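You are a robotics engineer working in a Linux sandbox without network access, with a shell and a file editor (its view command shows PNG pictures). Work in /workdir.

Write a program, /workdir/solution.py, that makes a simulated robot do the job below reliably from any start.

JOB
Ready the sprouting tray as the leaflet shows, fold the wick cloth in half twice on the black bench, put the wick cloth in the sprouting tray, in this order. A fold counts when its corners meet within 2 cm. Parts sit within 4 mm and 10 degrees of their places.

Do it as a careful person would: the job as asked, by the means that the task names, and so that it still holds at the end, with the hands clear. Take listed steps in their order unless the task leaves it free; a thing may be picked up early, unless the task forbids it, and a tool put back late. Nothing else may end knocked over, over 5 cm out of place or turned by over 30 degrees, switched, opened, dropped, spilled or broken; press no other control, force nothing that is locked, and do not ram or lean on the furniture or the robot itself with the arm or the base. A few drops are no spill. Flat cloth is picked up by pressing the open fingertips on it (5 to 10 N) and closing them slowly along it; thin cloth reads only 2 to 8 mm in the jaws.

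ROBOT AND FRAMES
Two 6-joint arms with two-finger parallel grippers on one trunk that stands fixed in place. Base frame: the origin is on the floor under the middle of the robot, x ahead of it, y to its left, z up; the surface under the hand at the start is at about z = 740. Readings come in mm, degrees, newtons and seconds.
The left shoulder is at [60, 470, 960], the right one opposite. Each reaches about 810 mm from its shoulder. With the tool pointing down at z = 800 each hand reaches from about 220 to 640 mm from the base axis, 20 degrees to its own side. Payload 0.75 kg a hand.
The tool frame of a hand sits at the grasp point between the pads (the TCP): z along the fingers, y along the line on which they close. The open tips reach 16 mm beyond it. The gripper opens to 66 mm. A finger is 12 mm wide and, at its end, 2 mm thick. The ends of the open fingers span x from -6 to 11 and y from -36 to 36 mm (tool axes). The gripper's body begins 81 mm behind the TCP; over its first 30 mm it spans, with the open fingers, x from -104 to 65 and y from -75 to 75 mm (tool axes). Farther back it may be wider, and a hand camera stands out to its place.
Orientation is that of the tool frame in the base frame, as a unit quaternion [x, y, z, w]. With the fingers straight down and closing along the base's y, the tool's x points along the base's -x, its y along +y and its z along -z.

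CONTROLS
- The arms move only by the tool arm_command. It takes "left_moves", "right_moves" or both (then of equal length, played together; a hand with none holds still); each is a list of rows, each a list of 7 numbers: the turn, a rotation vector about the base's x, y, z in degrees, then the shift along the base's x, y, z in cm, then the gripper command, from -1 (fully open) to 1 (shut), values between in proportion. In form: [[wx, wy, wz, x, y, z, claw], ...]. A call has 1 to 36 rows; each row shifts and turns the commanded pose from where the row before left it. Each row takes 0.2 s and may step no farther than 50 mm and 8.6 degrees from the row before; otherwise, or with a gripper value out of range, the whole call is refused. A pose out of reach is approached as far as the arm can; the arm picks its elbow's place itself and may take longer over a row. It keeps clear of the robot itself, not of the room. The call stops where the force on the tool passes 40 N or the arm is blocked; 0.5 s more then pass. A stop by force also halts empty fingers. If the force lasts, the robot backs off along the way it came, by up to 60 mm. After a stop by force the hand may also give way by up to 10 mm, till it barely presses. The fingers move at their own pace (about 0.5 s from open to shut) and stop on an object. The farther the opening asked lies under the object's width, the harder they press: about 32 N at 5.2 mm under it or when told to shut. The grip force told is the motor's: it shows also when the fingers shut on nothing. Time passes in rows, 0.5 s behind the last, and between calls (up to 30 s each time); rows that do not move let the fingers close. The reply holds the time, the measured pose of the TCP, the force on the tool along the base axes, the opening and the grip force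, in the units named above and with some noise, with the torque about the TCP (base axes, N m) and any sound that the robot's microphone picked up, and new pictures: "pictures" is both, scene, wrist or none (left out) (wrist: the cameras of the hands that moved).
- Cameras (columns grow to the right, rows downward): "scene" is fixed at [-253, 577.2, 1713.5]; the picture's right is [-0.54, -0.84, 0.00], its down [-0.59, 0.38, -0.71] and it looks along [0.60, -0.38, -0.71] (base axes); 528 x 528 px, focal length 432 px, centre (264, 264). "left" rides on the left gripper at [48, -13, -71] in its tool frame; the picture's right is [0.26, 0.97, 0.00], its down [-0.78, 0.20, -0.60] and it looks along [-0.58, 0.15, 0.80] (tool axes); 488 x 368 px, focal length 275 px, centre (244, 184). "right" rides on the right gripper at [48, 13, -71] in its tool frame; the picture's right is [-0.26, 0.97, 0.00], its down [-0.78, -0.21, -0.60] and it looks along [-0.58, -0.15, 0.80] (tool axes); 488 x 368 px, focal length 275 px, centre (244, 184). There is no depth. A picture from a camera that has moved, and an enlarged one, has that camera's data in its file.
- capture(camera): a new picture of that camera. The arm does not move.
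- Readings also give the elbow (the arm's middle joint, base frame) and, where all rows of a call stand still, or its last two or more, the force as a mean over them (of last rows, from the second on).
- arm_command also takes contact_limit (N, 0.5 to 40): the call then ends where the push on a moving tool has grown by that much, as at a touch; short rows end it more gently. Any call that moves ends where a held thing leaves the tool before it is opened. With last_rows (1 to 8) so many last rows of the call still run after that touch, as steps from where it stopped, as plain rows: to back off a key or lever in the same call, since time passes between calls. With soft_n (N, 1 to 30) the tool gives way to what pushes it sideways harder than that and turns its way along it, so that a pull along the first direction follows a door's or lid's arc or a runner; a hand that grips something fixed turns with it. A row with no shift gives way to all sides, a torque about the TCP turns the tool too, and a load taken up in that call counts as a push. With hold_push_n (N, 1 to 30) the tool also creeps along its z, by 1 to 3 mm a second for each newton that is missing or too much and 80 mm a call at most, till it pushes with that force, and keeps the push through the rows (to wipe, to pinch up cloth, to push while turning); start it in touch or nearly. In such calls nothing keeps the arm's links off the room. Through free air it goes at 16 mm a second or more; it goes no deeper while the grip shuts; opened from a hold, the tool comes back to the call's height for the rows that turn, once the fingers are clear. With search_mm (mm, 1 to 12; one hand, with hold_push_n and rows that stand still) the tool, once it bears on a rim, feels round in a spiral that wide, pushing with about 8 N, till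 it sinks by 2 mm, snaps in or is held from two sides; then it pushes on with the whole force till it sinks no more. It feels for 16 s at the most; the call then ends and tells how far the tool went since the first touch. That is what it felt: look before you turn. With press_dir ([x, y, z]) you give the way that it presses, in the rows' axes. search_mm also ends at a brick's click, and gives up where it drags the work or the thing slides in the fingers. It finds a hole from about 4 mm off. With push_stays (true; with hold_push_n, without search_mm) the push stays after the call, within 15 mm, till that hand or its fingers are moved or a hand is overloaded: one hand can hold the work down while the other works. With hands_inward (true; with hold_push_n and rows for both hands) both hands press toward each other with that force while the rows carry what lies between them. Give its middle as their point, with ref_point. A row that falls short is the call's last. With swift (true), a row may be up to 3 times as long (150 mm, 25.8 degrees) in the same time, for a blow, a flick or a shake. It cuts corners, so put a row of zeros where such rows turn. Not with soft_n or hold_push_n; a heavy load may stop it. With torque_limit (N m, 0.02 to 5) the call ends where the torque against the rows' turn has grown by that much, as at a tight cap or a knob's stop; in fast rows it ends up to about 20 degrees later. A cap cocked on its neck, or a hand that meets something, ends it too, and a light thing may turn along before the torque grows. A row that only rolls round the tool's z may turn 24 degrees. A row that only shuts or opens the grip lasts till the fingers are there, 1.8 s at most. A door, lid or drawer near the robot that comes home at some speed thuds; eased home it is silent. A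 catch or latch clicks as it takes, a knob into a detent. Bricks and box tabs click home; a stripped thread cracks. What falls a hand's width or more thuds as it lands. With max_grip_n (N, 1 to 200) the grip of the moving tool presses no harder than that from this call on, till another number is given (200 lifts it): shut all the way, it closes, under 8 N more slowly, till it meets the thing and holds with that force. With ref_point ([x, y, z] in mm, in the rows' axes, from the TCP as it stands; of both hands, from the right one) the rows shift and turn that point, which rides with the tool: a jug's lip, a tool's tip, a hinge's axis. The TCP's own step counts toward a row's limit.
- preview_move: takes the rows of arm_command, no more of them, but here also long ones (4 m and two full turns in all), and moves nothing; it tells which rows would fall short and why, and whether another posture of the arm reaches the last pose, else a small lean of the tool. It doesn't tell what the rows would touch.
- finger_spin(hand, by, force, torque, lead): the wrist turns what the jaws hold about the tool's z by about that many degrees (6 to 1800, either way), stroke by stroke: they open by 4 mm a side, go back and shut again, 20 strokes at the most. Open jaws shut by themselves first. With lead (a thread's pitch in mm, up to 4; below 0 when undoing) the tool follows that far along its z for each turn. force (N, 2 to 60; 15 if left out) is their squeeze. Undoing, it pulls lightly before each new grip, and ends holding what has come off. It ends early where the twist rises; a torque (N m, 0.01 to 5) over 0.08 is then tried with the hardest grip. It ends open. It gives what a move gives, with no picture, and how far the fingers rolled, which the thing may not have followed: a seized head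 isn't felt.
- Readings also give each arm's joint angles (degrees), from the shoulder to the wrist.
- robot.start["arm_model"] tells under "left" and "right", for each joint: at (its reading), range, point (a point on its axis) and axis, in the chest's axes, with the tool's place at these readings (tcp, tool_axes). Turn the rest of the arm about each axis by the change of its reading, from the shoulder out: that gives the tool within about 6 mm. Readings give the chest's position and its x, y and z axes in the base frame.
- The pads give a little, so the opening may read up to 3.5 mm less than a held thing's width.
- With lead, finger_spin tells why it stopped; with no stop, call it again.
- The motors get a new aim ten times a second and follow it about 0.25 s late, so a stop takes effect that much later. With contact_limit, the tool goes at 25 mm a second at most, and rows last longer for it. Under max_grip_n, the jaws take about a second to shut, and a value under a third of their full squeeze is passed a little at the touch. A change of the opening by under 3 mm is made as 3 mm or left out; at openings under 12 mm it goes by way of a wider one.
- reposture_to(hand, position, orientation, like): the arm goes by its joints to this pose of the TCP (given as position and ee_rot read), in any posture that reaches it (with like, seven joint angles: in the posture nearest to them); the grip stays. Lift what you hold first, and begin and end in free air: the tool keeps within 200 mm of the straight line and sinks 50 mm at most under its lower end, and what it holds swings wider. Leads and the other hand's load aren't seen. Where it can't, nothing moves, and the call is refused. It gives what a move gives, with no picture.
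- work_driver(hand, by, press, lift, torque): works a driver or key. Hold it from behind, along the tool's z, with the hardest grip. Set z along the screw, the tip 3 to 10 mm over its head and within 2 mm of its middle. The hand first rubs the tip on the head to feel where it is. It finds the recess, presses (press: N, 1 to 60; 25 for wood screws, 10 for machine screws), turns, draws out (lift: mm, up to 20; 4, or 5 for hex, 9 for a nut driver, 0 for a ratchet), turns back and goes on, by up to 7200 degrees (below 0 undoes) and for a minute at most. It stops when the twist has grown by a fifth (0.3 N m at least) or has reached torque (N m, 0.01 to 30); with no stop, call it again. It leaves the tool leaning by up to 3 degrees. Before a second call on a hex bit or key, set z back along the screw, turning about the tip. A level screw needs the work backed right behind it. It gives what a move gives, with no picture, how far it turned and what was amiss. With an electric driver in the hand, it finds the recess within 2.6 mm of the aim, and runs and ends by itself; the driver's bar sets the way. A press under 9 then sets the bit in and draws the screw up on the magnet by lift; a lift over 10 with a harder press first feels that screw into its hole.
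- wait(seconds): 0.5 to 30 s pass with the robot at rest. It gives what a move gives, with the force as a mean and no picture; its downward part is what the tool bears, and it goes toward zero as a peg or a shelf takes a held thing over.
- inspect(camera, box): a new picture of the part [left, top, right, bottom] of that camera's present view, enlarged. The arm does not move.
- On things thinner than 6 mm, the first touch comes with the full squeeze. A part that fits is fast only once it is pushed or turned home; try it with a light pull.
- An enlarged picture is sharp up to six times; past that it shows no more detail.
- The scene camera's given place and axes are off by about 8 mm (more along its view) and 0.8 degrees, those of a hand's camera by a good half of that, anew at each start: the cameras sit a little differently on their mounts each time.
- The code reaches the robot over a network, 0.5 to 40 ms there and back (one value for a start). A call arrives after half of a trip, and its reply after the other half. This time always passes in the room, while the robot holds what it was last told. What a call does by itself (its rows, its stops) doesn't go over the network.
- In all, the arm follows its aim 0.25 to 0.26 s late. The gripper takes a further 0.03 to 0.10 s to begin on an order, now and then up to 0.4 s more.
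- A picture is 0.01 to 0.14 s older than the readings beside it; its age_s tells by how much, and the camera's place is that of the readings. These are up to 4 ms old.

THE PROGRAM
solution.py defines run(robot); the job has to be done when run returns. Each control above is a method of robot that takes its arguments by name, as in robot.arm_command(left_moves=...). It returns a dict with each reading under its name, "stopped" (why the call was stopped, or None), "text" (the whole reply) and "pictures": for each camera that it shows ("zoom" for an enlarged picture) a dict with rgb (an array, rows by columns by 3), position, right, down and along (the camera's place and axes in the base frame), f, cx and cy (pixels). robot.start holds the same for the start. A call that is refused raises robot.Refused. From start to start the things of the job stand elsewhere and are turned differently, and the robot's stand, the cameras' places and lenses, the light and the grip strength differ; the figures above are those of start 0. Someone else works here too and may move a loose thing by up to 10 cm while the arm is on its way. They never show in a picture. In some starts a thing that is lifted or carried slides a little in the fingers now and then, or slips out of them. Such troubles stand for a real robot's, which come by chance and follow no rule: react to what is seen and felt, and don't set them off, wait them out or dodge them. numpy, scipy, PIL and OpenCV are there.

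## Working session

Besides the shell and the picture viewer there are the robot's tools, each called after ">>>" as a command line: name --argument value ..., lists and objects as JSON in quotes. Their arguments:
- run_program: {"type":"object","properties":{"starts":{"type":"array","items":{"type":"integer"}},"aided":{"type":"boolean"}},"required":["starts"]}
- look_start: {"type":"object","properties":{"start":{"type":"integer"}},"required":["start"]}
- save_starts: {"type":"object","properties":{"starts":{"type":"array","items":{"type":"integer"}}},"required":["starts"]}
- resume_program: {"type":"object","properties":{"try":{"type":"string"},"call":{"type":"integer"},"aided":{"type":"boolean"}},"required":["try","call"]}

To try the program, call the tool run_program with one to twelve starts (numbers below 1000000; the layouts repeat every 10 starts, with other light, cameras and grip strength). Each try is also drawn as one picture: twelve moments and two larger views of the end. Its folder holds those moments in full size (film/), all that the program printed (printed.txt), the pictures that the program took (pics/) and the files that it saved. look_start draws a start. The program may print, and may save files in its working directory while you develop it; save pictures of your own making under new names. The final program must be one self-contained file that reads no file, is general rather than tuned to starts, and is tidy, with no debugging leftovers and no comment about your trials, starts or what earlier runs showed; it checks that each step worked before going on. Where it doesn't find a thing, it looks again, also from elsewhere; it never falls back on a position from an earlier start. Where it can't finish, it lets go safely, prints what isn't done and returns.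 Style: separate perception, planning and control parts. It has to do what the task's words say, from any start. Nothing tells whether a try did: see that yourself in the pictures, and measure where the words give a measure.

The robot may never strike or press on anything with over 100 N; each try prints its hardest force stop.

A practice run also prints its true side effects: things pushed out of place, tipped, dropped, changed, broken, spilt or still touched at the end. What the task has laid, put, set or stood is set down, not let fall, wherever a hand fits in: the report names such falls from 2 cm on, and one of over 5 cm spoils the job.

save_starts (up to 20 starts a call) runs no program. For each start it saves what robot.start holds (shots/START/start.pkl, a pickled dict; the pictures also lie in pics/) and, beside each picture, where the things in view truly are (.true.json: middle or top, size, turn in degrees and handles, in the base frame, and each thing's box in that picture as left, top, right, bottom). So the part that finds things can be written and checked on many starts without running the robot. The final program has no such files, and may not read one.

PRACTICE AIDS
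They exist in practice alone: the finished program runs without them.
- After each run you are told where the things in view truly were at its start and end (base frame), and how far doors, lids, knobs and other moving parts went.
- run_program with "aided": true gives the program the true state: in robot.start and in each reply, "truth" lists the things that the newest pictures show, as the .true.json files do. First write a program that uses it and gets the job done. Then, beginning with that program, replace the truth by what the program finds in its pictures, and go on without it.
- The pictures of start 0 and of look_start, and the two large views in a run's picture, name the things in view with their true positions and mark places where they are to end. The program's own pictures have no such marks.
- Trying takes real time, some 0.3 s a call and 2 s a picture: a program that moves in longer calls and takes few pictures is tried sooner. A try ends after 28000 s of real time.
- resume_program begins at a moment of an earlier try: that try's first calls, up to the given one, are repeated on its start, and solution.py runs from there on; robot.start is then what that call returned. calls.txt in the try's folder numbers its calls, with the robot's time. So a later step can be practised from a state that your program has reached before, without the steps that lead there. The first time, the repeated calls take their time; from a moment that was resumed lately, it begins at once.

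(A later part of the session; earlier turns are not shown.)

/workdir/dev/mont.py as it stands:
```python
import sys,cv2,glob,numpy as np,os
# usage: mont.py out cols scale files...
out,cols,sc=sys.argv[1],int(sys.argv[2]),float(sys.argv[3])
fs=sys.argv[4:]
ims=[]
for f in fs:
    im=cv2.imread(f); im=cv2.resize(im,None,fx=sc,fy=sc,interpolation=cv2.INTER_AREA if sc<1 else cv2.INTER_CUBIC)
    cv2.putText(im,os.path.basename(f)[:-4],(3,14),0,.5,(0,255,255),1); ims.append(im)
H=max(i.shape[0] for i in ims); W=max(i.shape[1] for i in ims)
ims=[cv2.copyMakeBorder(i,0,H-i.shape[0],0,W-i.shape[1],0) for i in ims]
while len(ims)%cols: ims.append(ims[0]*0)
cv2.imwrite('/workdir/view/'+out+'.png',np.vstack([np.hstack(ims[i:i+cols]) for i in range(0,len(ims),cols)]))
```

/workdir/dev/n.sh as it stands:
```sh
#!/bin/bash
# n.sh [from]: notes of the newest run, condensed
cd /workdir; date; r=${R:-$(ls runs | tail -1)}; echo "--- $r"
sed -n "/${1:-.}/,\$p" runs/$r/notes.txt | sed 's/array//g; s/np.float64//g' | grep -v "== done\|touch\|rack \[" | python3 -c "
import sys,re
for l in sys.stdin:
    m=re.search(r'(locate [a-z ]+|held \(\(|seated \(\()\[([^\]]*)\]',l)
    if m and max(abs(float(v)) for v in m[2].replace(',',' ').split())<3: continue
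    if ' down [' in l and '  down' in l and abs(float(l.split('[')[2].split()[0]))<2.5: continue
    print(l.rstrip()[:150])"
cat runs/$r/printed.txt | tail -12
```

```bash
cd /workdir; R=runs/106_start26/pics; ls $R | grep png | tail -32 | tr '\n' ' '; python3 dev/mont.py a 4 1.0 $(ls $R/*.png | tail -26 | grep -v "scene\|zoom" | head -16); sed -n '221,226p' runs/106_start26/calls.txt
```

```text
240_left.png 241_right.png 248_left.png 249_right.png 252_left.png 253_right.png 255_left.png 256_right.png 258_left.png 259_right.png 262_left.png 263_right.png 265_left.png 267_right.png 269_left.png 270_right.png 272_left.png 273_right.png 275_zoom.png 277_right.png 278_scene.png 280_right.png 286_right.png 290_right.png 291_scene.png 296_right.png 297_scene.png 298_zoom.png 301_left.png 303_left.png 312_left.png 313_zoom.png 221 315.4 s capture
222 315.5 s capture
223 316.4 s arm_command
224 316.4 s capture
225 316.4 s capture
226 324.5 s arm_command
```

View /workdir/view/a.png

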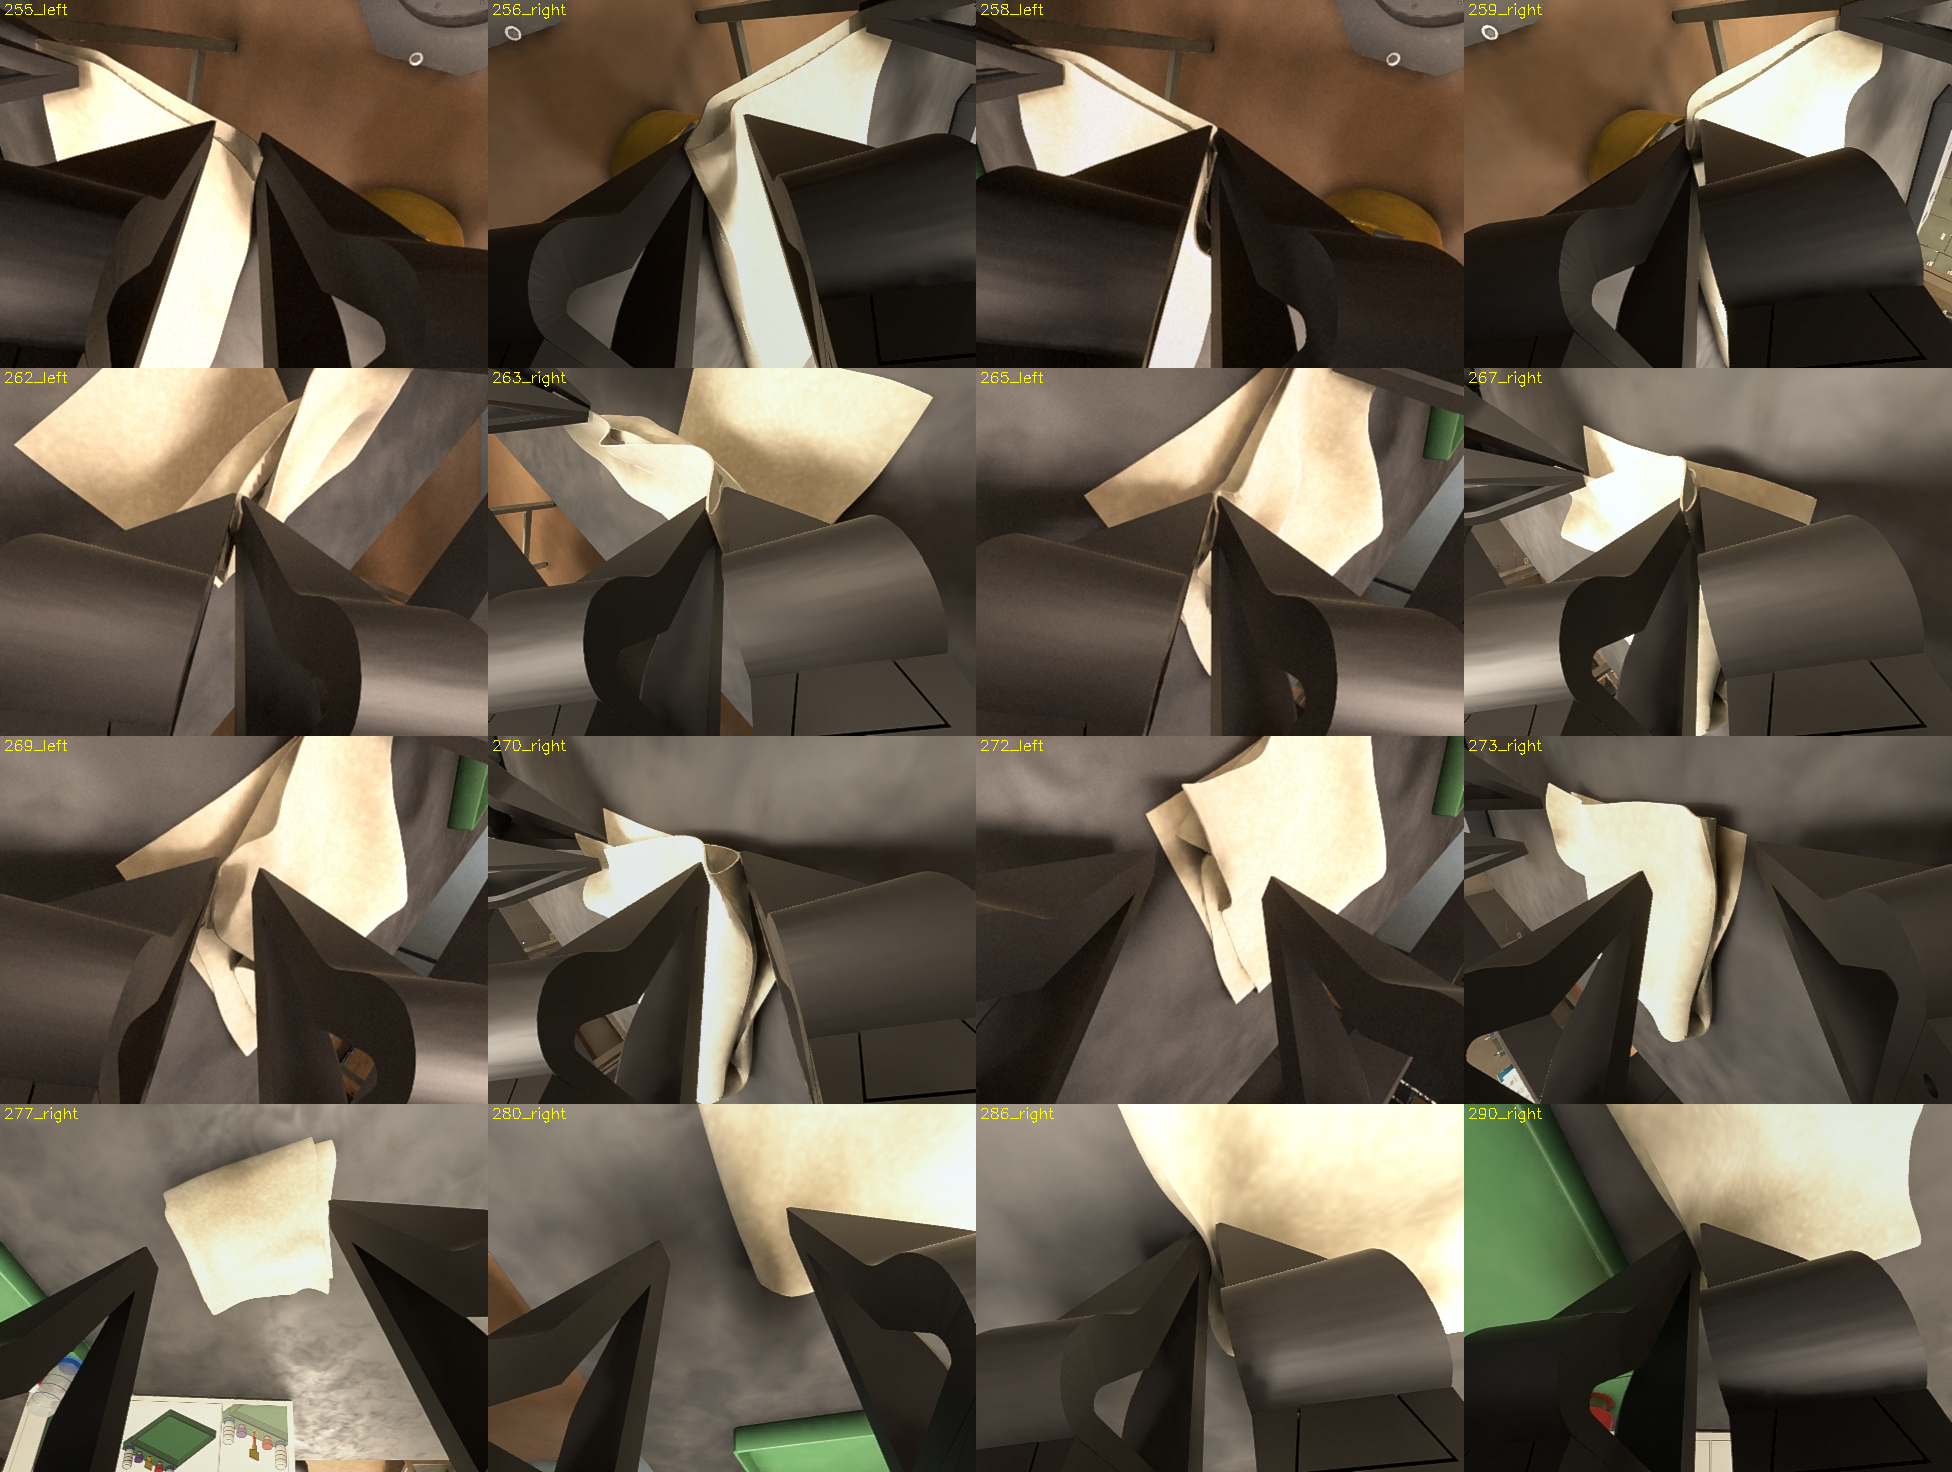

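```bash
cd /workdir && wc -l src/*.py && cat src/80_cloth.py
```

```text
   109 src/00_geometry.py
   137 src/10_model.py
   328 src/20_vision.py
   204 src/30_things.py
   135 src/40_cloth.py
   230 src/50_control.py
    89 src/60_plan.py
   334 src/70_parts.py
   476 src/80_cloth.py
   115 src/90_run.py
  2157 total
# ============================================================================
# The job: folding the cloth and laying it in the tray
# ============================================================================

PINCH_OPENING = 46.0
PINCH_PUSH = 8.0
FOLD_PUSH = 15.0        # on four layers, which then do not slide on each other
SLIDE_PUSH = 8.0
CREASE_PULL = 10.0      # how much farther apart the hands are sent than they pinched, to keep the crease taut
CREASE_SAG = 5.0        # by which that pull lifts the left hand and lowers the right one
HOLDS_CLOTH = 0.5       # the least opening of jaws with cloth in them
OVERHANG = 22.0         # of the cloth over the bench's edge, where the fingers can take it by its faces
FLAP_LEAN = 40.0


def check_cloth_held(hands):
    if any(hand.opening < HOLDS_CLOTH for hand in hands):
        raise Dropped("the wick cloth slipped out of the fingers")


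def move_cloth(body, routes, taut=True):
    """Move the hands that hold the cloth, and make sure that they got there with it."""
    stopped = body.move(routes, STEADY, pressing=taut)
    note("moved", *(difference(hand.pose, poses[-1]) for hand, poses in routes.items()))
    check_cloth_held(routes)
    if stopped:
        raise Trouble(f"a hand with the wick cloth was stopped ({stopped})")


def find_bench_edge(hand):
    """The x of the bench's edge next to the robot."""
    for x, y in ((310, 200), (260, 300), (380, 240)):
        hand.move(*over(hand, aimed([x, hand.sign * y, 900.0], -90.0 * hand.sign, 0.0)))
        edge = sight_bench_edge(hand.look(), [x - 25.0, hand.sign * (y - 20.0)], 45.0, 60.0)
        if edge is not None:
            return edge
    raise Trouble("the bench's edge was not found")


def find_open_cloth(body, cloth):
    """Each hand looks at the cloth from over its own side of it. Returns the cloth and the hands' pictures."""
    hands = list(body.hands.values())
    elsewhere = [[-90, 0, 0], [90, 90, 0], [0, -180, 0]]
    for hand in hands:
        hand.aperture = PINCH_OPENING
    for _ in range(6):
        lookouts = {hand: cloth.pose @ aimed([0.0, hand.sign * (OPEN[1] / 2 + 25), 190.0], -90.0 * hand.sign, 0.0)
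                    for hand in hands}
        body.move({hand: over(hand, within_reach(hand, pose)) for hand, pose in lookouts.items()})
        pictures = {hand: hand.look() for hand in hands}
        found, share = sight_cloth(list(pictures.values()), cloth, 130.0, 45.0)
        note("cloth", found.middle, yaw_of(found.pose), share)
        if share > 0.75:
            near = np.abs(difference(found.pose, cloth.pose) / [25, 25, 25, 10, 10, 10]).max() < 1.0
            cloth = Cloth(level_frame(found.middle, (yaw_of(found.pose) + 45.0) % 90.0 - 45.0), OPEN)
            if near:
                return cloth, pictures
        elif elsewhere:
            cloth = Cloth(shifted(cloth.pose, elsewhere.pop(0)), OPEN)
        else:
            break
    raise Trouble("the wick cloth was not found lying flat")


def corner_place(picture, corner, span):
    """Where a corner is by this picture, else where it is believed to be."""
    place = sight_corner(picture, corner, span)
    note("  corner", corner[:3, 3], place)
    return corner[:3, 3] if place is None else place


def side_grip(hand, cloth, picture):
    """The pose in which a hand pinches the middle of the edge on its own side."""
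    cloth, _ = sight_cloth([picture], cloth, 20.0, 4.0)
    near, far = (corner_place(picture, cloth.corner(along, hand.sign), 18.0) for along in (-1, 1))
    inward = heading(azimuth_of(far - near) - 90.0 * hand.sign)
    hem = sight_hem(picture, (near + far) / 2, inward, 14.0)
    note("  hem", hem)
    return eased(hand, aimed(hem + 10.0 * inward + UP, azimuth_of(inward), 0.0), -inward, 20.0)


def hover(body, cloth, grips):
    """Bring the hands over their grips. Returns their pictures from there, or None if the cloth has been moved."""
    body.move({hand: [shifted(pose, UP * 40)] for hand, pose in grips.items()})
    pictures = [hand.look() for hand in grips]
    note("in place", outline_share(pictures, cloth))
    return pictures if outline_share(pictures, cloth) > 0.5 else None


def pinch_up(body, grips, push):
    """Pinch the flat cloth with each hand in its pose. Returns whether they all have it."""
    body.move({hand: [shifted(pose, UP * 12)] for hand, pose in grips.items()}, SLOW)
    for hand, pose in grips.items():
        hand.settle(shifted(pose, UP * 10), level=1.5, height=4.0)
    body.move({hand: [pose] for hand, pose in grips.items()}, SLOW)
    note("down", *(difference(hand.pose, pose)[:3] for hand, pose in grips.items()))
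    body.pinch(list(grips), push)
    note("pinched", *((difference(hand.pose, pose)[:3], hand.opening) for hand, pose in grips.items()))
    if any(hand.opening < HOLDS_CLOTH for hand in grips):
        let_go(body, list(grips))
        return False
    return True


def let_go(body, hands, rise=70.0):
    body.set_openings({hand: 24.0 for hand in hands})
    body.move({hand: [within_reach(hand, shifted(hand.pose, UP * rise))] for hand in hands}, 2 * SLOW)


def find_folded_cloth(body, cloth):
    """The right hand looks for the folded cloth from over where it should be, then from elsewhere."""
    left, right = body.hands.values()
    for hand in (left, right):
        hand.aperture, hand.model.rise = FULL_OPENING, 0.0
    height = 90.0 + 0.55 * cloth.size[0]
    for span, azimuth, back, up in ((45, 10, 70, height), (130, 45, 130, 290), (130, 90, 150, 260), (130, 0, 60, 290)):
        lookout = within_reach(right, aimed(cloth.middle - back * heading(azimuth) + up * UP, azimuth, 0.0))
        body.move({left: over(left, rest_pose(left)), right: over(right, lookout, 860.0)})
        picture = right.look()
        found, share = sight_cloth([picture], cloth, span, 12.0 + span / 4)
        note("folded", found.middle, yaw_of(found.pose), share)
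        if share > 0.65:
            return by_far_end(picture, found) if cloth.size == HALVED else found
    raise Trouble("the wick cloth was not found lying neatly folded")


def crease_pose(hand, crease, length, roll):
    """The hand at its end of the crease, whose frame lies at the right end, with the fingers rolled toward the hems."""
    end = aimed([0.0, length * (hand.sign > 0), 0.0], -90.0 * hand.sign, 0.0)
    return eased(hand, crease @ leaned(end, [0.0, -roll, 0.0]), [0, hand.sign, 0], 20.0)


def press_on_cloth(hand, pose):
    """Set the open fingertips on the cloth from above, and lean on it till the hand's load is taken away."""
    hand.move(pose, speed=SLOW)
    hand.load = -SLIDE_PUSH
    hand.body.follow({hand: [hand.pose] * 2}, pressing=True)
    note("pressed", difference(hand.pose, pose), hand.force)


def swing_halved(body, pivot, length):
    """The right hand keeps its pinch while the left one presses on the other end and draws it to the bench's edge.

    They draw apart a little on the way, so that the crease ends up straight.
    """
    left, right = body.hands.values()
    touch = aimed([58.0, length - 55.0, 3.0], -90.0, 0.0)
    stages = np.linspace(0, 1, 7)
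    creases = [level_frame(pivot + [22 * (done ** 2 - 1), 9 * (1 - done), 0], 20 + 66 * done) for done in stages]
    left.set_opening(24.0)
    left.move(backed(left.pose, 30.0), shifted(creases[0] @ touch, UP * 35), speed=FAST, opening=PINCH_OPENING)
    press_on_cloth(left, creases[0] @ touch)
    routes = {left: [], right: []}
    for crease, done in zip(creases[1:], stages[1:]):
        apart = crease[:3, 1] * done
        routes[left].append(within_reach(left, shifted(crease @ touch, 5.0 * apart)))
        routes[right].append(crease_pose(right, shifted(crease, UP * (21.5 - 9 * done) - 7.0 * apart), length, 40 - 24 * done))
    body.move(routes, STEADY, pressing=True)
    note("swung", right.tip, left.tip, carry(creases[-1] @ touch, FINGERTIP), left.force)
    note("film", (500, -20, 770))
    left.load = 0.0
    right.set_opening(24.0)
    body.move({left: [backed(left.pose, 50.0)], right: [backed(right.pose, 50.0)]}, 2 * SLOW)


def fold_first(body, cloth, corner):
    """Lift the cloth by the middles of two edges, so that its halves hang together, and lay it down doubled.

    The fingers roll as it is laid, or the lower half would come out short. It is then swung round on the bench till
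    the crease is on the right and two of its corners are at the given place. Returns where it should lie.
    """
    left, right = hands = list(body.hands.values())
    for _ in range(4):
        cloth, pictures = find_open_cloth(body, cloth)
        grips = {hand: side_grip(hand, cloth, picture) for hand, picture in pictures.items()}
        if hover(body, cloth, grips) and pinch_up(body, grips, PINCH_PUSH):
            break
    else:
        raise Trouble("the wick cloth could not be pinched up")
    length, yaw = np.linalg.norm(left.tip - right.tip) + CREASE_PULL, azimuth_of(left.tip - right.tip) - 90.0
    pivot = np.array([corner[0] + length - 2.0, corner[1] - 145.0, CLOTH_Z])

    def holding(hand, offset, turn, roll):
        return crease_pose(hand, level_frame(pivot + offset - UP * CREASE_SAG * hand.sign, turn), length, roll)

    lifting = [(right.tip - pivot + UP * 60, yaw, 0), ([50, 40, 160], 10, 30), ([123, 50, 155], 20, 62)]
    laying = [([106, 53, 128], 20, 62), ([62, 38, 85], 20, 62), ([18, 22, 45], 20, 55), ([-22, 9, 22], 20, 40)]
    for path in (lifting, laying):
        move_cloth(body, {hand: [holding(hand, *stage) for stage in path] for hand in hands})
        note("film", (500, -20, 770))
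    swing_halved(body, pivot, length)
    return Cloth(level_frame(pivot + [4.0 - length / 2, 74.0, 0.0], -6.0), HALVED)


def slide_cloth(hand, corner, goal, bench_edge):
    """Press the open fingertips on the folded cloth, and slide its near left corner from one frame to another."""
    touch = level_frame([0, 0, 0], 45.0) @ aimed([max(OVERHANG, bench_edge - corner[0, 3]) + 30.0, -68.0, 3.0], 0.0, 0.0)
    start, end = (eased(hand, pose @ touch, (pose @ touch)[:3, 0], 25.0) for pose in (corner, goal))
    hand.aperture = PINCH_OPENING
    hand.move(*over(hand, shifted(start, UP * 35), 820.0))
    press_on_cloth(hand, start)
    end = shifted(end, goal[:3, :3] @ corner[:3, :3].T @ (hand.tip - carry(start, FINGERTIP)) * [1, 1, 0])
    hand.move(end, speed=12.0, pressing=True)
    note("slid", difference(hand.pose, end), hand.force)
    lag = (carry(end, FINGERTIP) - hand.tip) * [1, 1, 0]
    if abs(lag[0]) > 2.0:
        hand.move(shifted(end, lag), speed=SLOW, pressing=True)
        note("slid", difference(hand.pose, end), hand.force)
    hand.body.follow({hand: [hand.pose] * 2}, pressing=True)
    hand.load = 0.0
    hand.shift(UP * 30, SLOW)


def flap_pose(hand, point, spin, lean=FLAP_LEAN, tilt=0.0):
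    """The hand reaches in from its side of the cloth, rolled about its own axis by the spin."""
    return eased(hand, leaned(aimed(point, hand.sign * spin, tilt), [-hand.sign * lean, 0, 0]), [-1, 0, 0], 5.0)


def feel_bench(body, poses):
    """Each leaning hand touches the bench under its pose with its lower fingertip, which shows how high it truly is."""
    def clearance(hand, pose):
        return min(carry(pose, FINGERTIP + [0.0, sign * (hand.aperture / 2 + 1.5), 0.0])[2] for sign in (1, -1)) - BENCH_Z

    body.move({hand: [shifted(pose, -UP * (clearance(hand, pose) + 5.0))] for hand, pose in poses.items()}, SLOW,
              pressing=True)
    for hand in poses:
        hand.load = -5.0
    note("  touch", *((clearance(hand, hand.pose), hand.force[2]) for hand in poses))
    body.follow({hand: [hand.pose] * 2 for hand in poses}, pressing=True)
    note("  touch", *((clearance(hand, hand.pose), hand.force[2]) for hand in poses))
    for hand in poses:
        hand.load = 0.0
        hand.model.rise -= clearance(hand, hand.pose)


def measure_overhang(body, cloth, bench_edge):
    """Each hand looks at its near corner from close by. Returns where each corner is and how far it overhangs."""
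    corners = {hand: cloth.corner(-1, hand.sign) for hand in body.hands.values()}
    routes = {}
    for hand, corner in corners.items():
        hand.aperture = 52.0
        beside = [bench_edge + 24.0, corner[1, 3] + hand.sign * 20.0, BENCH_Z + 38.0]
        routes[hand] = over(hand, flap_pose(hand, beside, 0.0), 850.0)
        routes[hand][1] = shifted(routes[hand][1], [0, hand.sign * 110.0, 0])
    body.move(routes)
    feel_bench(body, {hand: route[-1] for hand, route in routes.items()})
    body.move({hand: [shifted(hand.pose, UP * 15), flap_pose(hand, corner[:3, 3] + [16.0, hand.sign * 30.0, 48.0], 0.0)]
               for hand, corner in corners.items()}, STEADY)
    places, overhangs = {}, {}
    for hand, corner in corners.items():
        picture = hand.look()
        place = sight_corner(picture, corner, 24.0)
        if place is not None:
            edge = sight_bench_edge(picture, [bench_edge - 4.0, place[1] + hand.sign * 25.0], 22.0, 36.0) or bench_edge
            side = sight_hem(picture, np.array([edge + 18.0, place[1], CLOTH_Z]), heading(-90.0 * hand.sign), 16.0)
            places[hand], overhangs[hand] = np.r_[place[0], side[1:]], edge - place[0]
            note("  overhang", hand.side, place, edge, side, overhangs[hand])
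    return places, overhangs


def edge_grip(hand, place, overhang):
    """The pose from which a hand closes on an overhanging corner.

    The lower finger goes as deep as the corner droops, and as near to the bench's edge as its taper lets it.
    The left hand's corner is one of loose layers; the right hand's is on a crease.
    """
    bite, depth = (26.0, 15.5) if hand.sign > 0 else (22.0, 14.5)
    depth += np.clip(1.2 * (overhang - 22.0), -4.0, 7.0)
    point = [place[0] + overhang - 1.17 * depth + 6.0, place[1] - hand.sign * bite, BENCH_Z + 19.0 - depth]
    for lean, tilt in ((42.0, 3.0), (42.0, 0.0), (42.0, -3.0), (42.0, -6.0), (36.0, -8.0)):
        pose = flap_pose(hand, point, 0.0, lean, tilt)
        if hand.can_follow(shifted(pose, [-11.0, hand.sign * 30.0, -3.0])):
            break
    note("  lean", lean, tilt)
    return pose


def take_overhang(body, places, overhangs):
    """Each hand takes its overhanging corner by the faces. Returns whether they all have it."""
    grips = {hand: edge_grip(hand, place, overhangs[hand]) for hand, place in places.items()}

    def go(speed, *offsets, **options):
        body.move({hand: [shifted(pose, [-back, hand.sign * out, up]) for back, out, up in offsets]
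                   for hand, pose in grips.items()}, speed, **options)

    go(1.5 * SLOW, (9, 30, 32), (9, 30, 2))
    go(SLOW, (7, 2, 0), (0, 0, 0), pressing=True)
    note("at", *(difference(hand.pose, pose)[:3] for hand, pose in grips.items()), look=grips)
    touching = {hand: hand.pose for hand in grips}
    body.move({hand: [shifted(pose, [0, hand.sign * 10.0, 0])] for hand, pose in touching.items()}, 4.0, opening=16.0)
    note("half", *(difference(hand.pose, pose)[:3] for hand, pose in grips.items()), look=grips)
    low = {hand: 0.7 * max(BENCH_Z + 3.5 - hand.tip[2], 0.0) for hand in grips}
    body.move({hand: [shifted(pose, [5 + low[hand], hand.sign, 3 + low[hand]])] for hand, pose in touching.items()}, 4.0)
    note("in", *(difference(hand.pose, pose)[:3] for hand, pose in grips.items()), look=grips)
    body.set_openings({hand: SHUT for hand in grips})
    note("closed", *((hand.tip, hand.opening) for hand, pose in grips.items()), look=grips)
    if all(hand.opening > 2 * HOLDS_CLOTH for hand in grips):
        return True
    body.set_openings({hand: 40.0 for hand in grips})
    go(1.5 * SLOW, (9, 34, 2), (9, 34, 60))
    return False


def evened_corner(cloth, left, right):
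    """Where the near left corner has to go for both corners to overhang alike, given their overhangs now.

    A cloth that is drawn sideways by one end turns about a point near its other end.
    """
    turn = np.clip(1.1 * azimuth_of([HALVED[1], right - left + 3.0]), -7.0, 5.0)
    left += np.radians(turn) * HALVED[1] / 2
    return shifted(turned(cloth.corner(-1, 1), UP * turn, carry(cloth.pose, [100.0, 0.0, 0.0])), [left - OVERHANG, 0, 0])


def take_at_edge(body, cloth, bench_edge, side):
    """Slide the halved cloth till its near end overhangs the bench's edge, and take it there by its corners.

    side is the y to which its left side is brought if it has to go far. Returns the cloth and the corners' places.
    """
    left, right = body.hands.values()
    leeway = 12.0
    for _ in range(7):
        cloth = find_folded_cloth(body, cloth)
        corner, goal = cloth.corner(-1, 1), level_frame([bench_edge - OVERHANG + 5.0, side, CLOTH_Z], -51.0)
        note("by length", bench_edge - corner[0, 3])
        short, aside, askew = difference(corner, goal)[[0, 1, 5]]
        if -leeway < short < 20.0 and abs(aside) < 45.0 and abs(askew) < 11.0:
            places, overhangs = measure_overhang(body, cloth, bench_edge)
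            if len(places) == 2:
                if 16.0 < overhangs[left] < 30.0 and 10.0 < overhangs[right] < 30.0:
                    if take_overhang(body, places, overhangs):
                        return cloth, places
                    continue
                leeway, goal = 22.0, evened_corner(cloth, overhangs[left], overhangs[right])
            rest(left)
        slide_cloth(right, corner, goal, bench_edge)
        cloth = Cloth(goal @ inverse(cloth.corner(-1, 1)) @ cloth.pose, cloth.size)
    raise Trouble("the wick cloth could not be taken at the bench's edge")


def turn_flap(body, cloth, corners):
    """Carry the held end of the halved cloth over onto its other end and let it go. Returns that end's corners.

    The hands stop a little short and close together, because the flap spreads as they let go of it.
    """
    left, right = hands = list(body.hands.values())
    along, across = cloth.pose[:3, :2].T
    starts = {hand: hand.tip for hand in hands}
    far = {hand: np.r_[corners[hand][0] + HALVED[0] - 4.0, cloth.corner(1, hand.sign)[1:3, 3]] for hand in hands}
    beyond, aside = {left: -6.0, right: -4.0}, {left: -10.0, right: 5.0}

    def swung(hand, angle):
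        forward = (far[hand] + corners[hand] - 2 * starts[hand]) @ along + beyond[hand]
        travel = forward * along + (far[hand] - corners[hand]) @ across * across
        travel[2] = BENCH_Z + 23.0 - starts[hand][2]
        slack = min(angle / 30.0, 1.0) * aside[hand] * across + np.interp(angle, (2, 20, 120), (0, 12, 0)) * along
        point = starts[hand] + slack + travel * (1 - np.cos(np.radians(angle))) / 2
        spin = np.interp(angle, (0, 90, 130, 160, 180), (0, 85, 138, 150, 153))
        lean = np.interp(angle, (0, 60, 95, 130, 180), (FLAP_LEAN, 62, 62, FLAP_LEAN, 46))
        return flap_pose(hand, point + UP * 110 * np.sin(np.radians(angle)), spin, lean)

    move_cloth(body, {hand: [swung(hand, angle) for angle in (2, *range(15, 130, 15), 130)] for hand in hands})
    for hand in hands:
        picture = hand.look()
        picture.hidden[:] = 0       # the corner lies close beside the shut fingers
        far[hand] = corner_place(picture, level_frame(far[hand], yaw_of(cloth.corner(1, hand.sign))), 32.0)
    move_cloth(body, {hand: [swung(hand, angle) for angle in (145, 162, 171, 180)] for hand in hands})
    note("landed", *((hand.tip, carry(swung(hand, 180), FINGERTIP)) for hand in hands), look=hands)
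    body.set_openings({hand: 14.0 for hand in hands})
    note("opened", *(hand.tip for hand in hands), look=hands)
    body.move({hand: [shifted(backed(hand.pose, 32.0), [0, hand.sign * 6.0, 0])] for hand in hands}, SLOW, opening=40.0)
    note("backed", *(hand.tip for hand in hands), look=hands)
    body.move({hand: [shifted(hand.pose, [-15, 0, 70]), shifted(hand.pose, [-70, hand.sign * 90, 120])]
               for hand in hands})
    return far


def fold_second(body, cloth, bench_edge, side):
    """Take the halved cloth's near end at the bench's edge and turn it over. Returns the quartered cloth."""
    cloth, corners = take_at_edge(body, cloth, bench_edge, side)
    middle = np.mean(list(turn_flap(body, cloth, corners).values()), 0) - cloth.pose[:3, 0] * QUARTERED[0] / 2
    return Cloth(level_frame(middle, yaw_of(cloth.pose)), QUARTERED)


def basin_of(tray):
    return tray.pose @ level_frame([-131.5, 0.0, 4.0], 0.0)


def fold_grip(hand, cloth, fold):
    """The pose in which a hand pinches the quartered cloth's fold: one fingertip beside it, the other on the layers."""
    azimuth = yaw_of(cloth.pose) - 90.0
    toward = heading(azimuth + 180.0 * (abs(wrap(azimuth - bearing(hand, fold))) < 90.0))
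    return eased(hand, aimed(fold + 2.0 * UP, azimuth, 0.0), toward, 20.0)


def pinch_fold(hand, cloth, bite):
    """Pinch the quartered cloth at the middle of its fold, that deep. Returns whether the hand has it."""
    along = cloth.pose[:3, 0]
    fold = carry(cloth.pose, [-QUARTERED[0] / 2, -12.0, 0.0])
    hand.aperture = PINCH_OPENING
    pictures = hover(hand.body, cloth, {hand: fold_grip(hand, cloth, fold)})
    if pictures is None:
        return False
    fold = sight_hem(pictures[0], fold, along, 16.0) + (bite - PINCH_OPENING / 2) * along
    note("  fold", fold)
    return pinch_up(hand.body, {hand: fold_grip(hand, cloth, fold)}, FOLD_PUSH)


def draw_into_basin(hand, basin, tray_moved):
    """Draw the cloth by its fold over the left rim into the basin, but not into a tray that has been moved."""
    start, gate = carry(inverse(basin), hand.tip), np.array([6.0, 165.0])

    def drawing(x, y, height):
        return eased(hand, basin @ aimed([x, y, height], 0.0, 0.0), [-1, -0.5, 0])

    if start[1] > 230.0:
        move_cloth(hand.body, {hand: [shifted(hand.pose, [0, -6, 8]), drawing(*(0.55 * start[:2] + 0.45 * gate), 24),
                                      drawing(*gate, 58)]}, taut=False)
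        note("gate", hand.tip, look=[hand])
    if tray_moved():
        hand.shift([0.0, 30.0, CLOTH_Z + 6.0 - hand.tip[2]])
        return
    route = [drawing(gate[0], y, height) for y, height in ((130, 60), (80, 58), (20, 32), (-25, 12)) if y < start[1] - 10]
    move_cloth(hand.body, {hand: [shifted(hand.pose, UP * 5), *route, drawing(gate[0], -60.0, 7.0)]}, taut=False)


def put_in_tray(body, cloth, tray, watch):
    """Pinch the quartered cloth by its fold, lay it in the tray's basin and see that it lies there."""
    hand = body.hands["right"]
    for attempt in range(6):
        cloth = find_folded_cloth(body, cloth)
        if watch.tray_moved():
            watch.find_tray(hand)
            continue
        miss = carry(inverse(basin_of(tray)), cloth.middle)[:2]
        note("laid", miss, yaw_of(cloth.pose) - yaw_of(basin_of(tray)))
        if np.abs(miss).max() < 40.0:
            return
        if pinch_fold(hand, cloth, 23.0 + 1.5 * attempt):
            note("held", hand.tip, look=[hand])
            with suppress(Dropped):
                draw_into_basin(hand, basin_of(tray), watch.tray_moved)
            trailing = unit(hand.pose[:3, 1] * [1, 1, 0])
            cloth = Cloth(level_frame(np.r_[hand.tip[:2], CLOTH_Z] + 55.0 * trailing, azimuth_of(trailing)), QUARTERED)
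            hand.set_opening(40.0, 3)
            hand.shift(UP * 70.0, 2 * SLOW)
    raise Trouble("the wick cloth does not lie within the tray")


class Watch:
    """Keeps the fixed camera on the tray while the hands are busy elsewhere."""

    def __init__(self, body, tray):
        self.body, self.tray = body, tray
        self.seen = np.uint8(0)
        self.alarm = False
        self.reset()

    def reset(self):
        self.tray_moved()
        self.alarm = False

    def tray_moved(self):
        """Whether the tray's green has shown up, since the last reset, where it had not been."""
        picture = Picture(self.body.call("capture", camera="scene")["pictures"]["scene"])
        green = colour_mask(picture, "green").astype(np.uint8)
        note("new green", covered_area(picture, green > self.seen, basin_of(self.tray)[:3, 3], 210.0))
        self.alarm |= covered_area(picture, green > self.seen, basin_of(self.tray)[:3, 3], 210.0) > 2000.0
        self.seen = self.seen | cv2.dilate(green, np.ones((5, 5)))
        return self.alarm

    def find_tray(self, hand):
        search(hand, self.tray)
        rest(hand)
        self.reset()
```

```bash
cd /workdir && cat src/90_run.py && cat dev/debug.py && cat dev/cfg.py && cat dev/build.sh && cat dev/s.sh
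```

```text
# ============================================================================
# The job: its steps in their order
# ============================================================================

HANDOVER = level_frame([388.0, -30.0, BENCH_Z], 0.0)      # where both hands reach the rack


def note(*words, look=()): pass
class Job:
    def __init__(self, robot):
        self.body = Body(robot)
        self.left, self.right = self.body.hands["left"], self.body.hands["right"]
        self.tray, self.rack = empty_tray(), full_rack()
        self.cloth = Cloth(level_frame([480.0, -50.0, CLOTH_Z], 0.0), OPEN)
        self.rack_home = self.mismatch = self.bench_edge = self.watch = None

    def steps(self):
        return [("find the tray and its parts", self.survey),
                ("bring the socket block within reach", self.fetch_rack),
                ("seat the right drip feeder", lambda: self.fit(3, 4, 0.0)),
                ("seat the left drip feeder", lambda: self.fit(4, 0, 0.0)),
                ("seat the dial thermometer", lambda: self.fit(0, 1, 42.0)),
                ("seat the moisture meter", lambda: self.fit(1, 3, -42.0)),
                ("seat the name stake", lambda: self.fit(2, 2, 0.0)),
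                ("make room for folding", self.park_rack),
                ("fold the wick cloth once", self.fold_once),
                ("fold the wick cloth again", self.fold_again),
                ("put the wick cloth in the tray", self.put_away),
                ("put the socket block back", self.return_rack)]

    def survey(self):
        start = self.body.robot.start
        for hand in self.body.hands.values():
            hand.model.mount, _ = find_camera_mount(start["pictures"][hand.side], stated_tool(start, hand.side),
                                                    hand.opening)
        calibrate(self.body, {self.left: self.rack, self.right: self.tray})

    def fetch_rack(self):
        origin = move_rack(self.left, self.rack, HANDOVER)
        self.rack_home = origin if self.rack_home is None else self.rack_home
        rest(self.left)
        by_left = self.rack.pose[:3, 3]
        self.mismatch = by_left - search(self.right, self.rack).pose[:3, 3]

    def fit(self, slot, socket, turn):
        task = (self.right, self.rack, self.rack.sockets[slot], self.tray, self.tray.sockets[socket], turn)
        try:
            fit_part(*task)
        except OutOfReach:
            rest(self.right)
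            self.fetch_rack()
            fit_part(*task)

    def fold_side(self):
        """The y of the halved cloth's left side that leaves the right hand room beside the tray's parts."""
        feeder = (self.tray.pose @ self.tray.sockets[0].seat)[1, 3]
        return float(np.clip(feeder + 190.0 + HALVED[1], 45.0, 90.0))

    def clear_rack_away(self):
        """The left hand takes the rack from the cloth. Returns by how much the hands differed on where it stood."""
        rest(self.right)
        by_right = self.rack.pose[:3, 3]
        return move_rack(self.left, self.rack, level_frame([520.0, self.fold_side() + 255.0, BENCH_Z], 0.0))[:3, 3] - by_right

    def park_rack(self):
        try:
            mismatch = self.clear_rack_away()
        except OutOfReach:
            rest(self.left)
            move_rack(self.right, self.rack, shifted(HANDOVER, -self.mismatch * [1, 1, 0]))
            mismatch = self.clear_rack_away()
        left_change, right_change = align_arms(self.body, HANDOVER[:3, 3], (self.mismatch, mismatch))
        self.rack.pose, self.rack_home = left_change @ self.rack.pose, left_change @ self.rack_home
        self.tray.pose = right_change @ self.tray.pose
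        self.watch = Watch(self.body, self.tray)

    def fold_once(self):
        self.bench_edge = find_bench_edge(self.left)
        note("bench edge", self.bench_edge)
        self.cloth = fold_first(self.body, self.cloth, (self.bench_edge - OVERHANG, self.fold_side()))

    def fold_again(self):
        self.cloth = fold_second(self.body, self.cloth, self.bench_edge, self.fold_side())

    def put_away(self):
        put_in_tray(self.body, self.cloth, self.tray, self.watch)

    def return_rack(self):
        rest(self.right)
        move_rack(self.left, self.rack, self.rack_home)

    def clear_hands(self):
        """Set down what is still held, and take the hands away."""
        hands = list(self.body.hands.values())
        for hand in hands:
            hand.load = 0.0
            if hand.aperture == SHUT and hand.opening >= HOLDS_CLOTH:
                hand.shift(UP * min(BENCH_Z + 12.0 - hand.tip[2], 0.0), SLOW, contact_limit=12.0)
        holding = {hand: min(hand.opening + 16.0, FULL_OPENING) for hand in hands if hand.aperture == SHUT}
        if holding:
            self.body.set_openings(holding, 2)
        self.body.move({hand: [raised(hand, hand.pose, TRAVEL_Z)] for hand in hands})


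def run(robot):
    job = Job(robot)
    steps = job.steps()
    try:
        while steps:
            steps[0][1]()
            steps.pop(0)
    except (Trouble, robot.Refused) as trouble:
        print(f"Stopped: {trouble}.\nNot done: {'; '.join(name for name, _ in steps)}.")
    finally:
        job.clear_hands()


# ---- development harness
import pickle, traceback, io, sys, time
np.set_printoptions(precision=1, suppress=True, linewidth=200)
LOG=[]; STATE={}
def note(*words,look=()):
    for hand in look: hand.look()
    if words[0]=='film':
        if FILM:
            r=STATE['robot']; p=Picture(r.start['pictures']['scene']); X=np.array(words[1] if len(words)>1 else (420,-50,770),float); c=p.project(X); h=230*p.scale_at(X)
            r.inspect(camera='scene',box=[int(c[0]-h),int(c[1]-h),int(c[0]+h),int(c[1]+h)])
        return
    with open('notes.txt','a') as f:
        f.write('[%d %.0fs] '%(len(LOG)-1+STATE.get('base',0),STATE.get('t',0))+' '.join(('%.2f'%w if isinstance(w,(float,np.floating)) else str(w)) for w in words)+'\n')
def truth(name):
    return STATE.get('truth',{}).get(name)
class Logged:
    def __init__(s,r):
        s._r=r; s.start=r.start; s.Refused=r.Refused; LOG.append(('start',{},r.start))
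    def __getattr__(s,n):
        def f(**k):
            o=getattr(s._r,n)(**k); LOG.append((n,k,o)); STATE['t']=o.get('time_s',STATE.get('t',0))
            if o.get('stopped'): note('   stop:',o['stopped'][:110])
            for l in o['text'].split('\n'):
                if 'sound' in l or 'heard' in l or 'short' in l: note('   text:',l[:160])
            for t in o.get('truth',[]): STATE.setdefault('truth',{})[t['name']+(' top' if 'top' in t else '')]=t
            for t in o.get('truth',[]):
                if t['name']=='wick cloth' and o.get('pictures'):
                    c=np.array(t['own_corners']); line='   TRUE %s top %d open %.2f spread %.0f'%(str(c.astype(int).tolist()).replace(' ',''),t['top_z'],t['lies_open'],np.linalg.norm(c[:,None,:2]-c[:,:2],axis=-1).max())
                    if line!=STATE.get('line'): STATE['line']=line; note(line)
            return o
        return f
def _flat(x,memo):
    if id(x) in memo: return memo[id(x)]
    if isinstance(x,Logged): return None
    if type(x).__name__ in('Job','Body','Hand','ArmModel','Holder','Socket','Cloth','Watch'):
        d=memo[id(x)]={'__class__':type(x).__name__}
        d.update({k:_flat(v,memo) for k,v in vars(x).items() if k!='body' or type(x).__name__!='Holder'}); return d
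    if isinstance(x,(list,tuple)): return [_flat(v,memo) for v in x]
    if isinstance(x,dict): return {k:_flat(v,memo) for k,v in x.items()}
    return x if isinstance(x,(np.ndarray,float,int,str,bool,np.generic)) else None
def _restore(x,d,seen):
    if id(x) in seen: return
    seen.add(id(x))
    for k,v in d.items():
        if k=='__class__' or v is None: continue
        if k=='watch':
            w=x.watch=Watch.__new__(Watch); w.body,w.tray,w.seen,w.alarm=x.body,x.tray,v['seen'],False; continue
        cur=getattr(x,k,None)
        if isinstance(v,dict) and '__class__' in v and k!='cloth':
            if cur is None: cur=globals()[v['__class__']].__new__(globals()[v['__class__']]); setattr(x,k,cur)
            _restore(cur,v,seen)
        elif k=='sockets':
            for a,b in zip(cur,v): a.filled=b['filled']
        elif k=='cloth': x.cloth=Cloth(v['pose'],tuple(v['size']))
        elif k=='hands':
            for n in v: _restore(cur[n],v[n],seen)
        else: setattr(x,k,v)
def run(robot):
    robot=STATE['robot']=Logged(robot)
    try:
        if RESUME:
            now=robot.start
            first,base,saved=pickle.load(open('/workdir/runs/%s/ck_%s.pkl'%RESUME,'rb'))
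            robot.start=first; job=Job(robot); _restore(job,saved,set()); STATE['base']=base
            LOG[0]=('start',{},first)
            if globals().get('ADHOC'):
                for h in job.body.hands.values(): h.strain=np.zeros(6); h.slack=np.zeros(6); h.sag=np.zeros(6); h.read(now); h.aperture=SHUT if h.opening<8 else h.opening
            if job.watch is None and job.bench_edge: job.watch=Watch(job.body,job.tray)
        else: job=Job(robot); first=robot.start
        steps=dict(zip('survey fetch feeder1 feeder2 red purple stake park first second put return'.split(),[s for _,s in job.steps()]))
        for name in PLAN or list(steps):
            note('==',name)
            steps[name]() if name in steps else globals()[name](job)
            note('film'); pickle.dump((first,len(LOG)-1+STATE.get('base',0),_flat(job,{})),open('ck_%s.pkl'%name,'wb'))
            note('== done',name,{h.side:h.model.errors for h in job.body.hands.values()} if name=='survey' else '')
        if not PLAN: job.clear_hands()
    except Exception: print(traceback.format_exc()[-900:])
    finally: pickle.dump(LOG,open('log.pkl','wb'))

import os
def queued():
    n=int(max(os.listdir('/workdir/runs'))[:3]); return QUEUE[max(0,min(len(QUEUE)-1,n-Q0))]
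import os
def queued():
    n=int(max(os.listdir('/workdir/runs'))[:3]); return QUEUE[max(0,min(len(QUEUE)-1,n-Q0))]
RESUME=None; PLAN=[]; FILM=True
#!/bin/bash
# build.sh [extra files]: lib.py from src; solution.py = src + extras
cd /workdir; cat src/*.py > dev/lib.py; cat src/*.py "$@" > solution.py
#!/bin/bash
/workdir/dev/n.sh "$1" | grep -v "text:\|hover\| at \[\|gripped\|corner \[.*\] \[\|in place\|open 1.00\|\] half\|\] in \[\|opened\|hem \[\|far end\|\] down\|new green 0.00" | cut -c1-130
```

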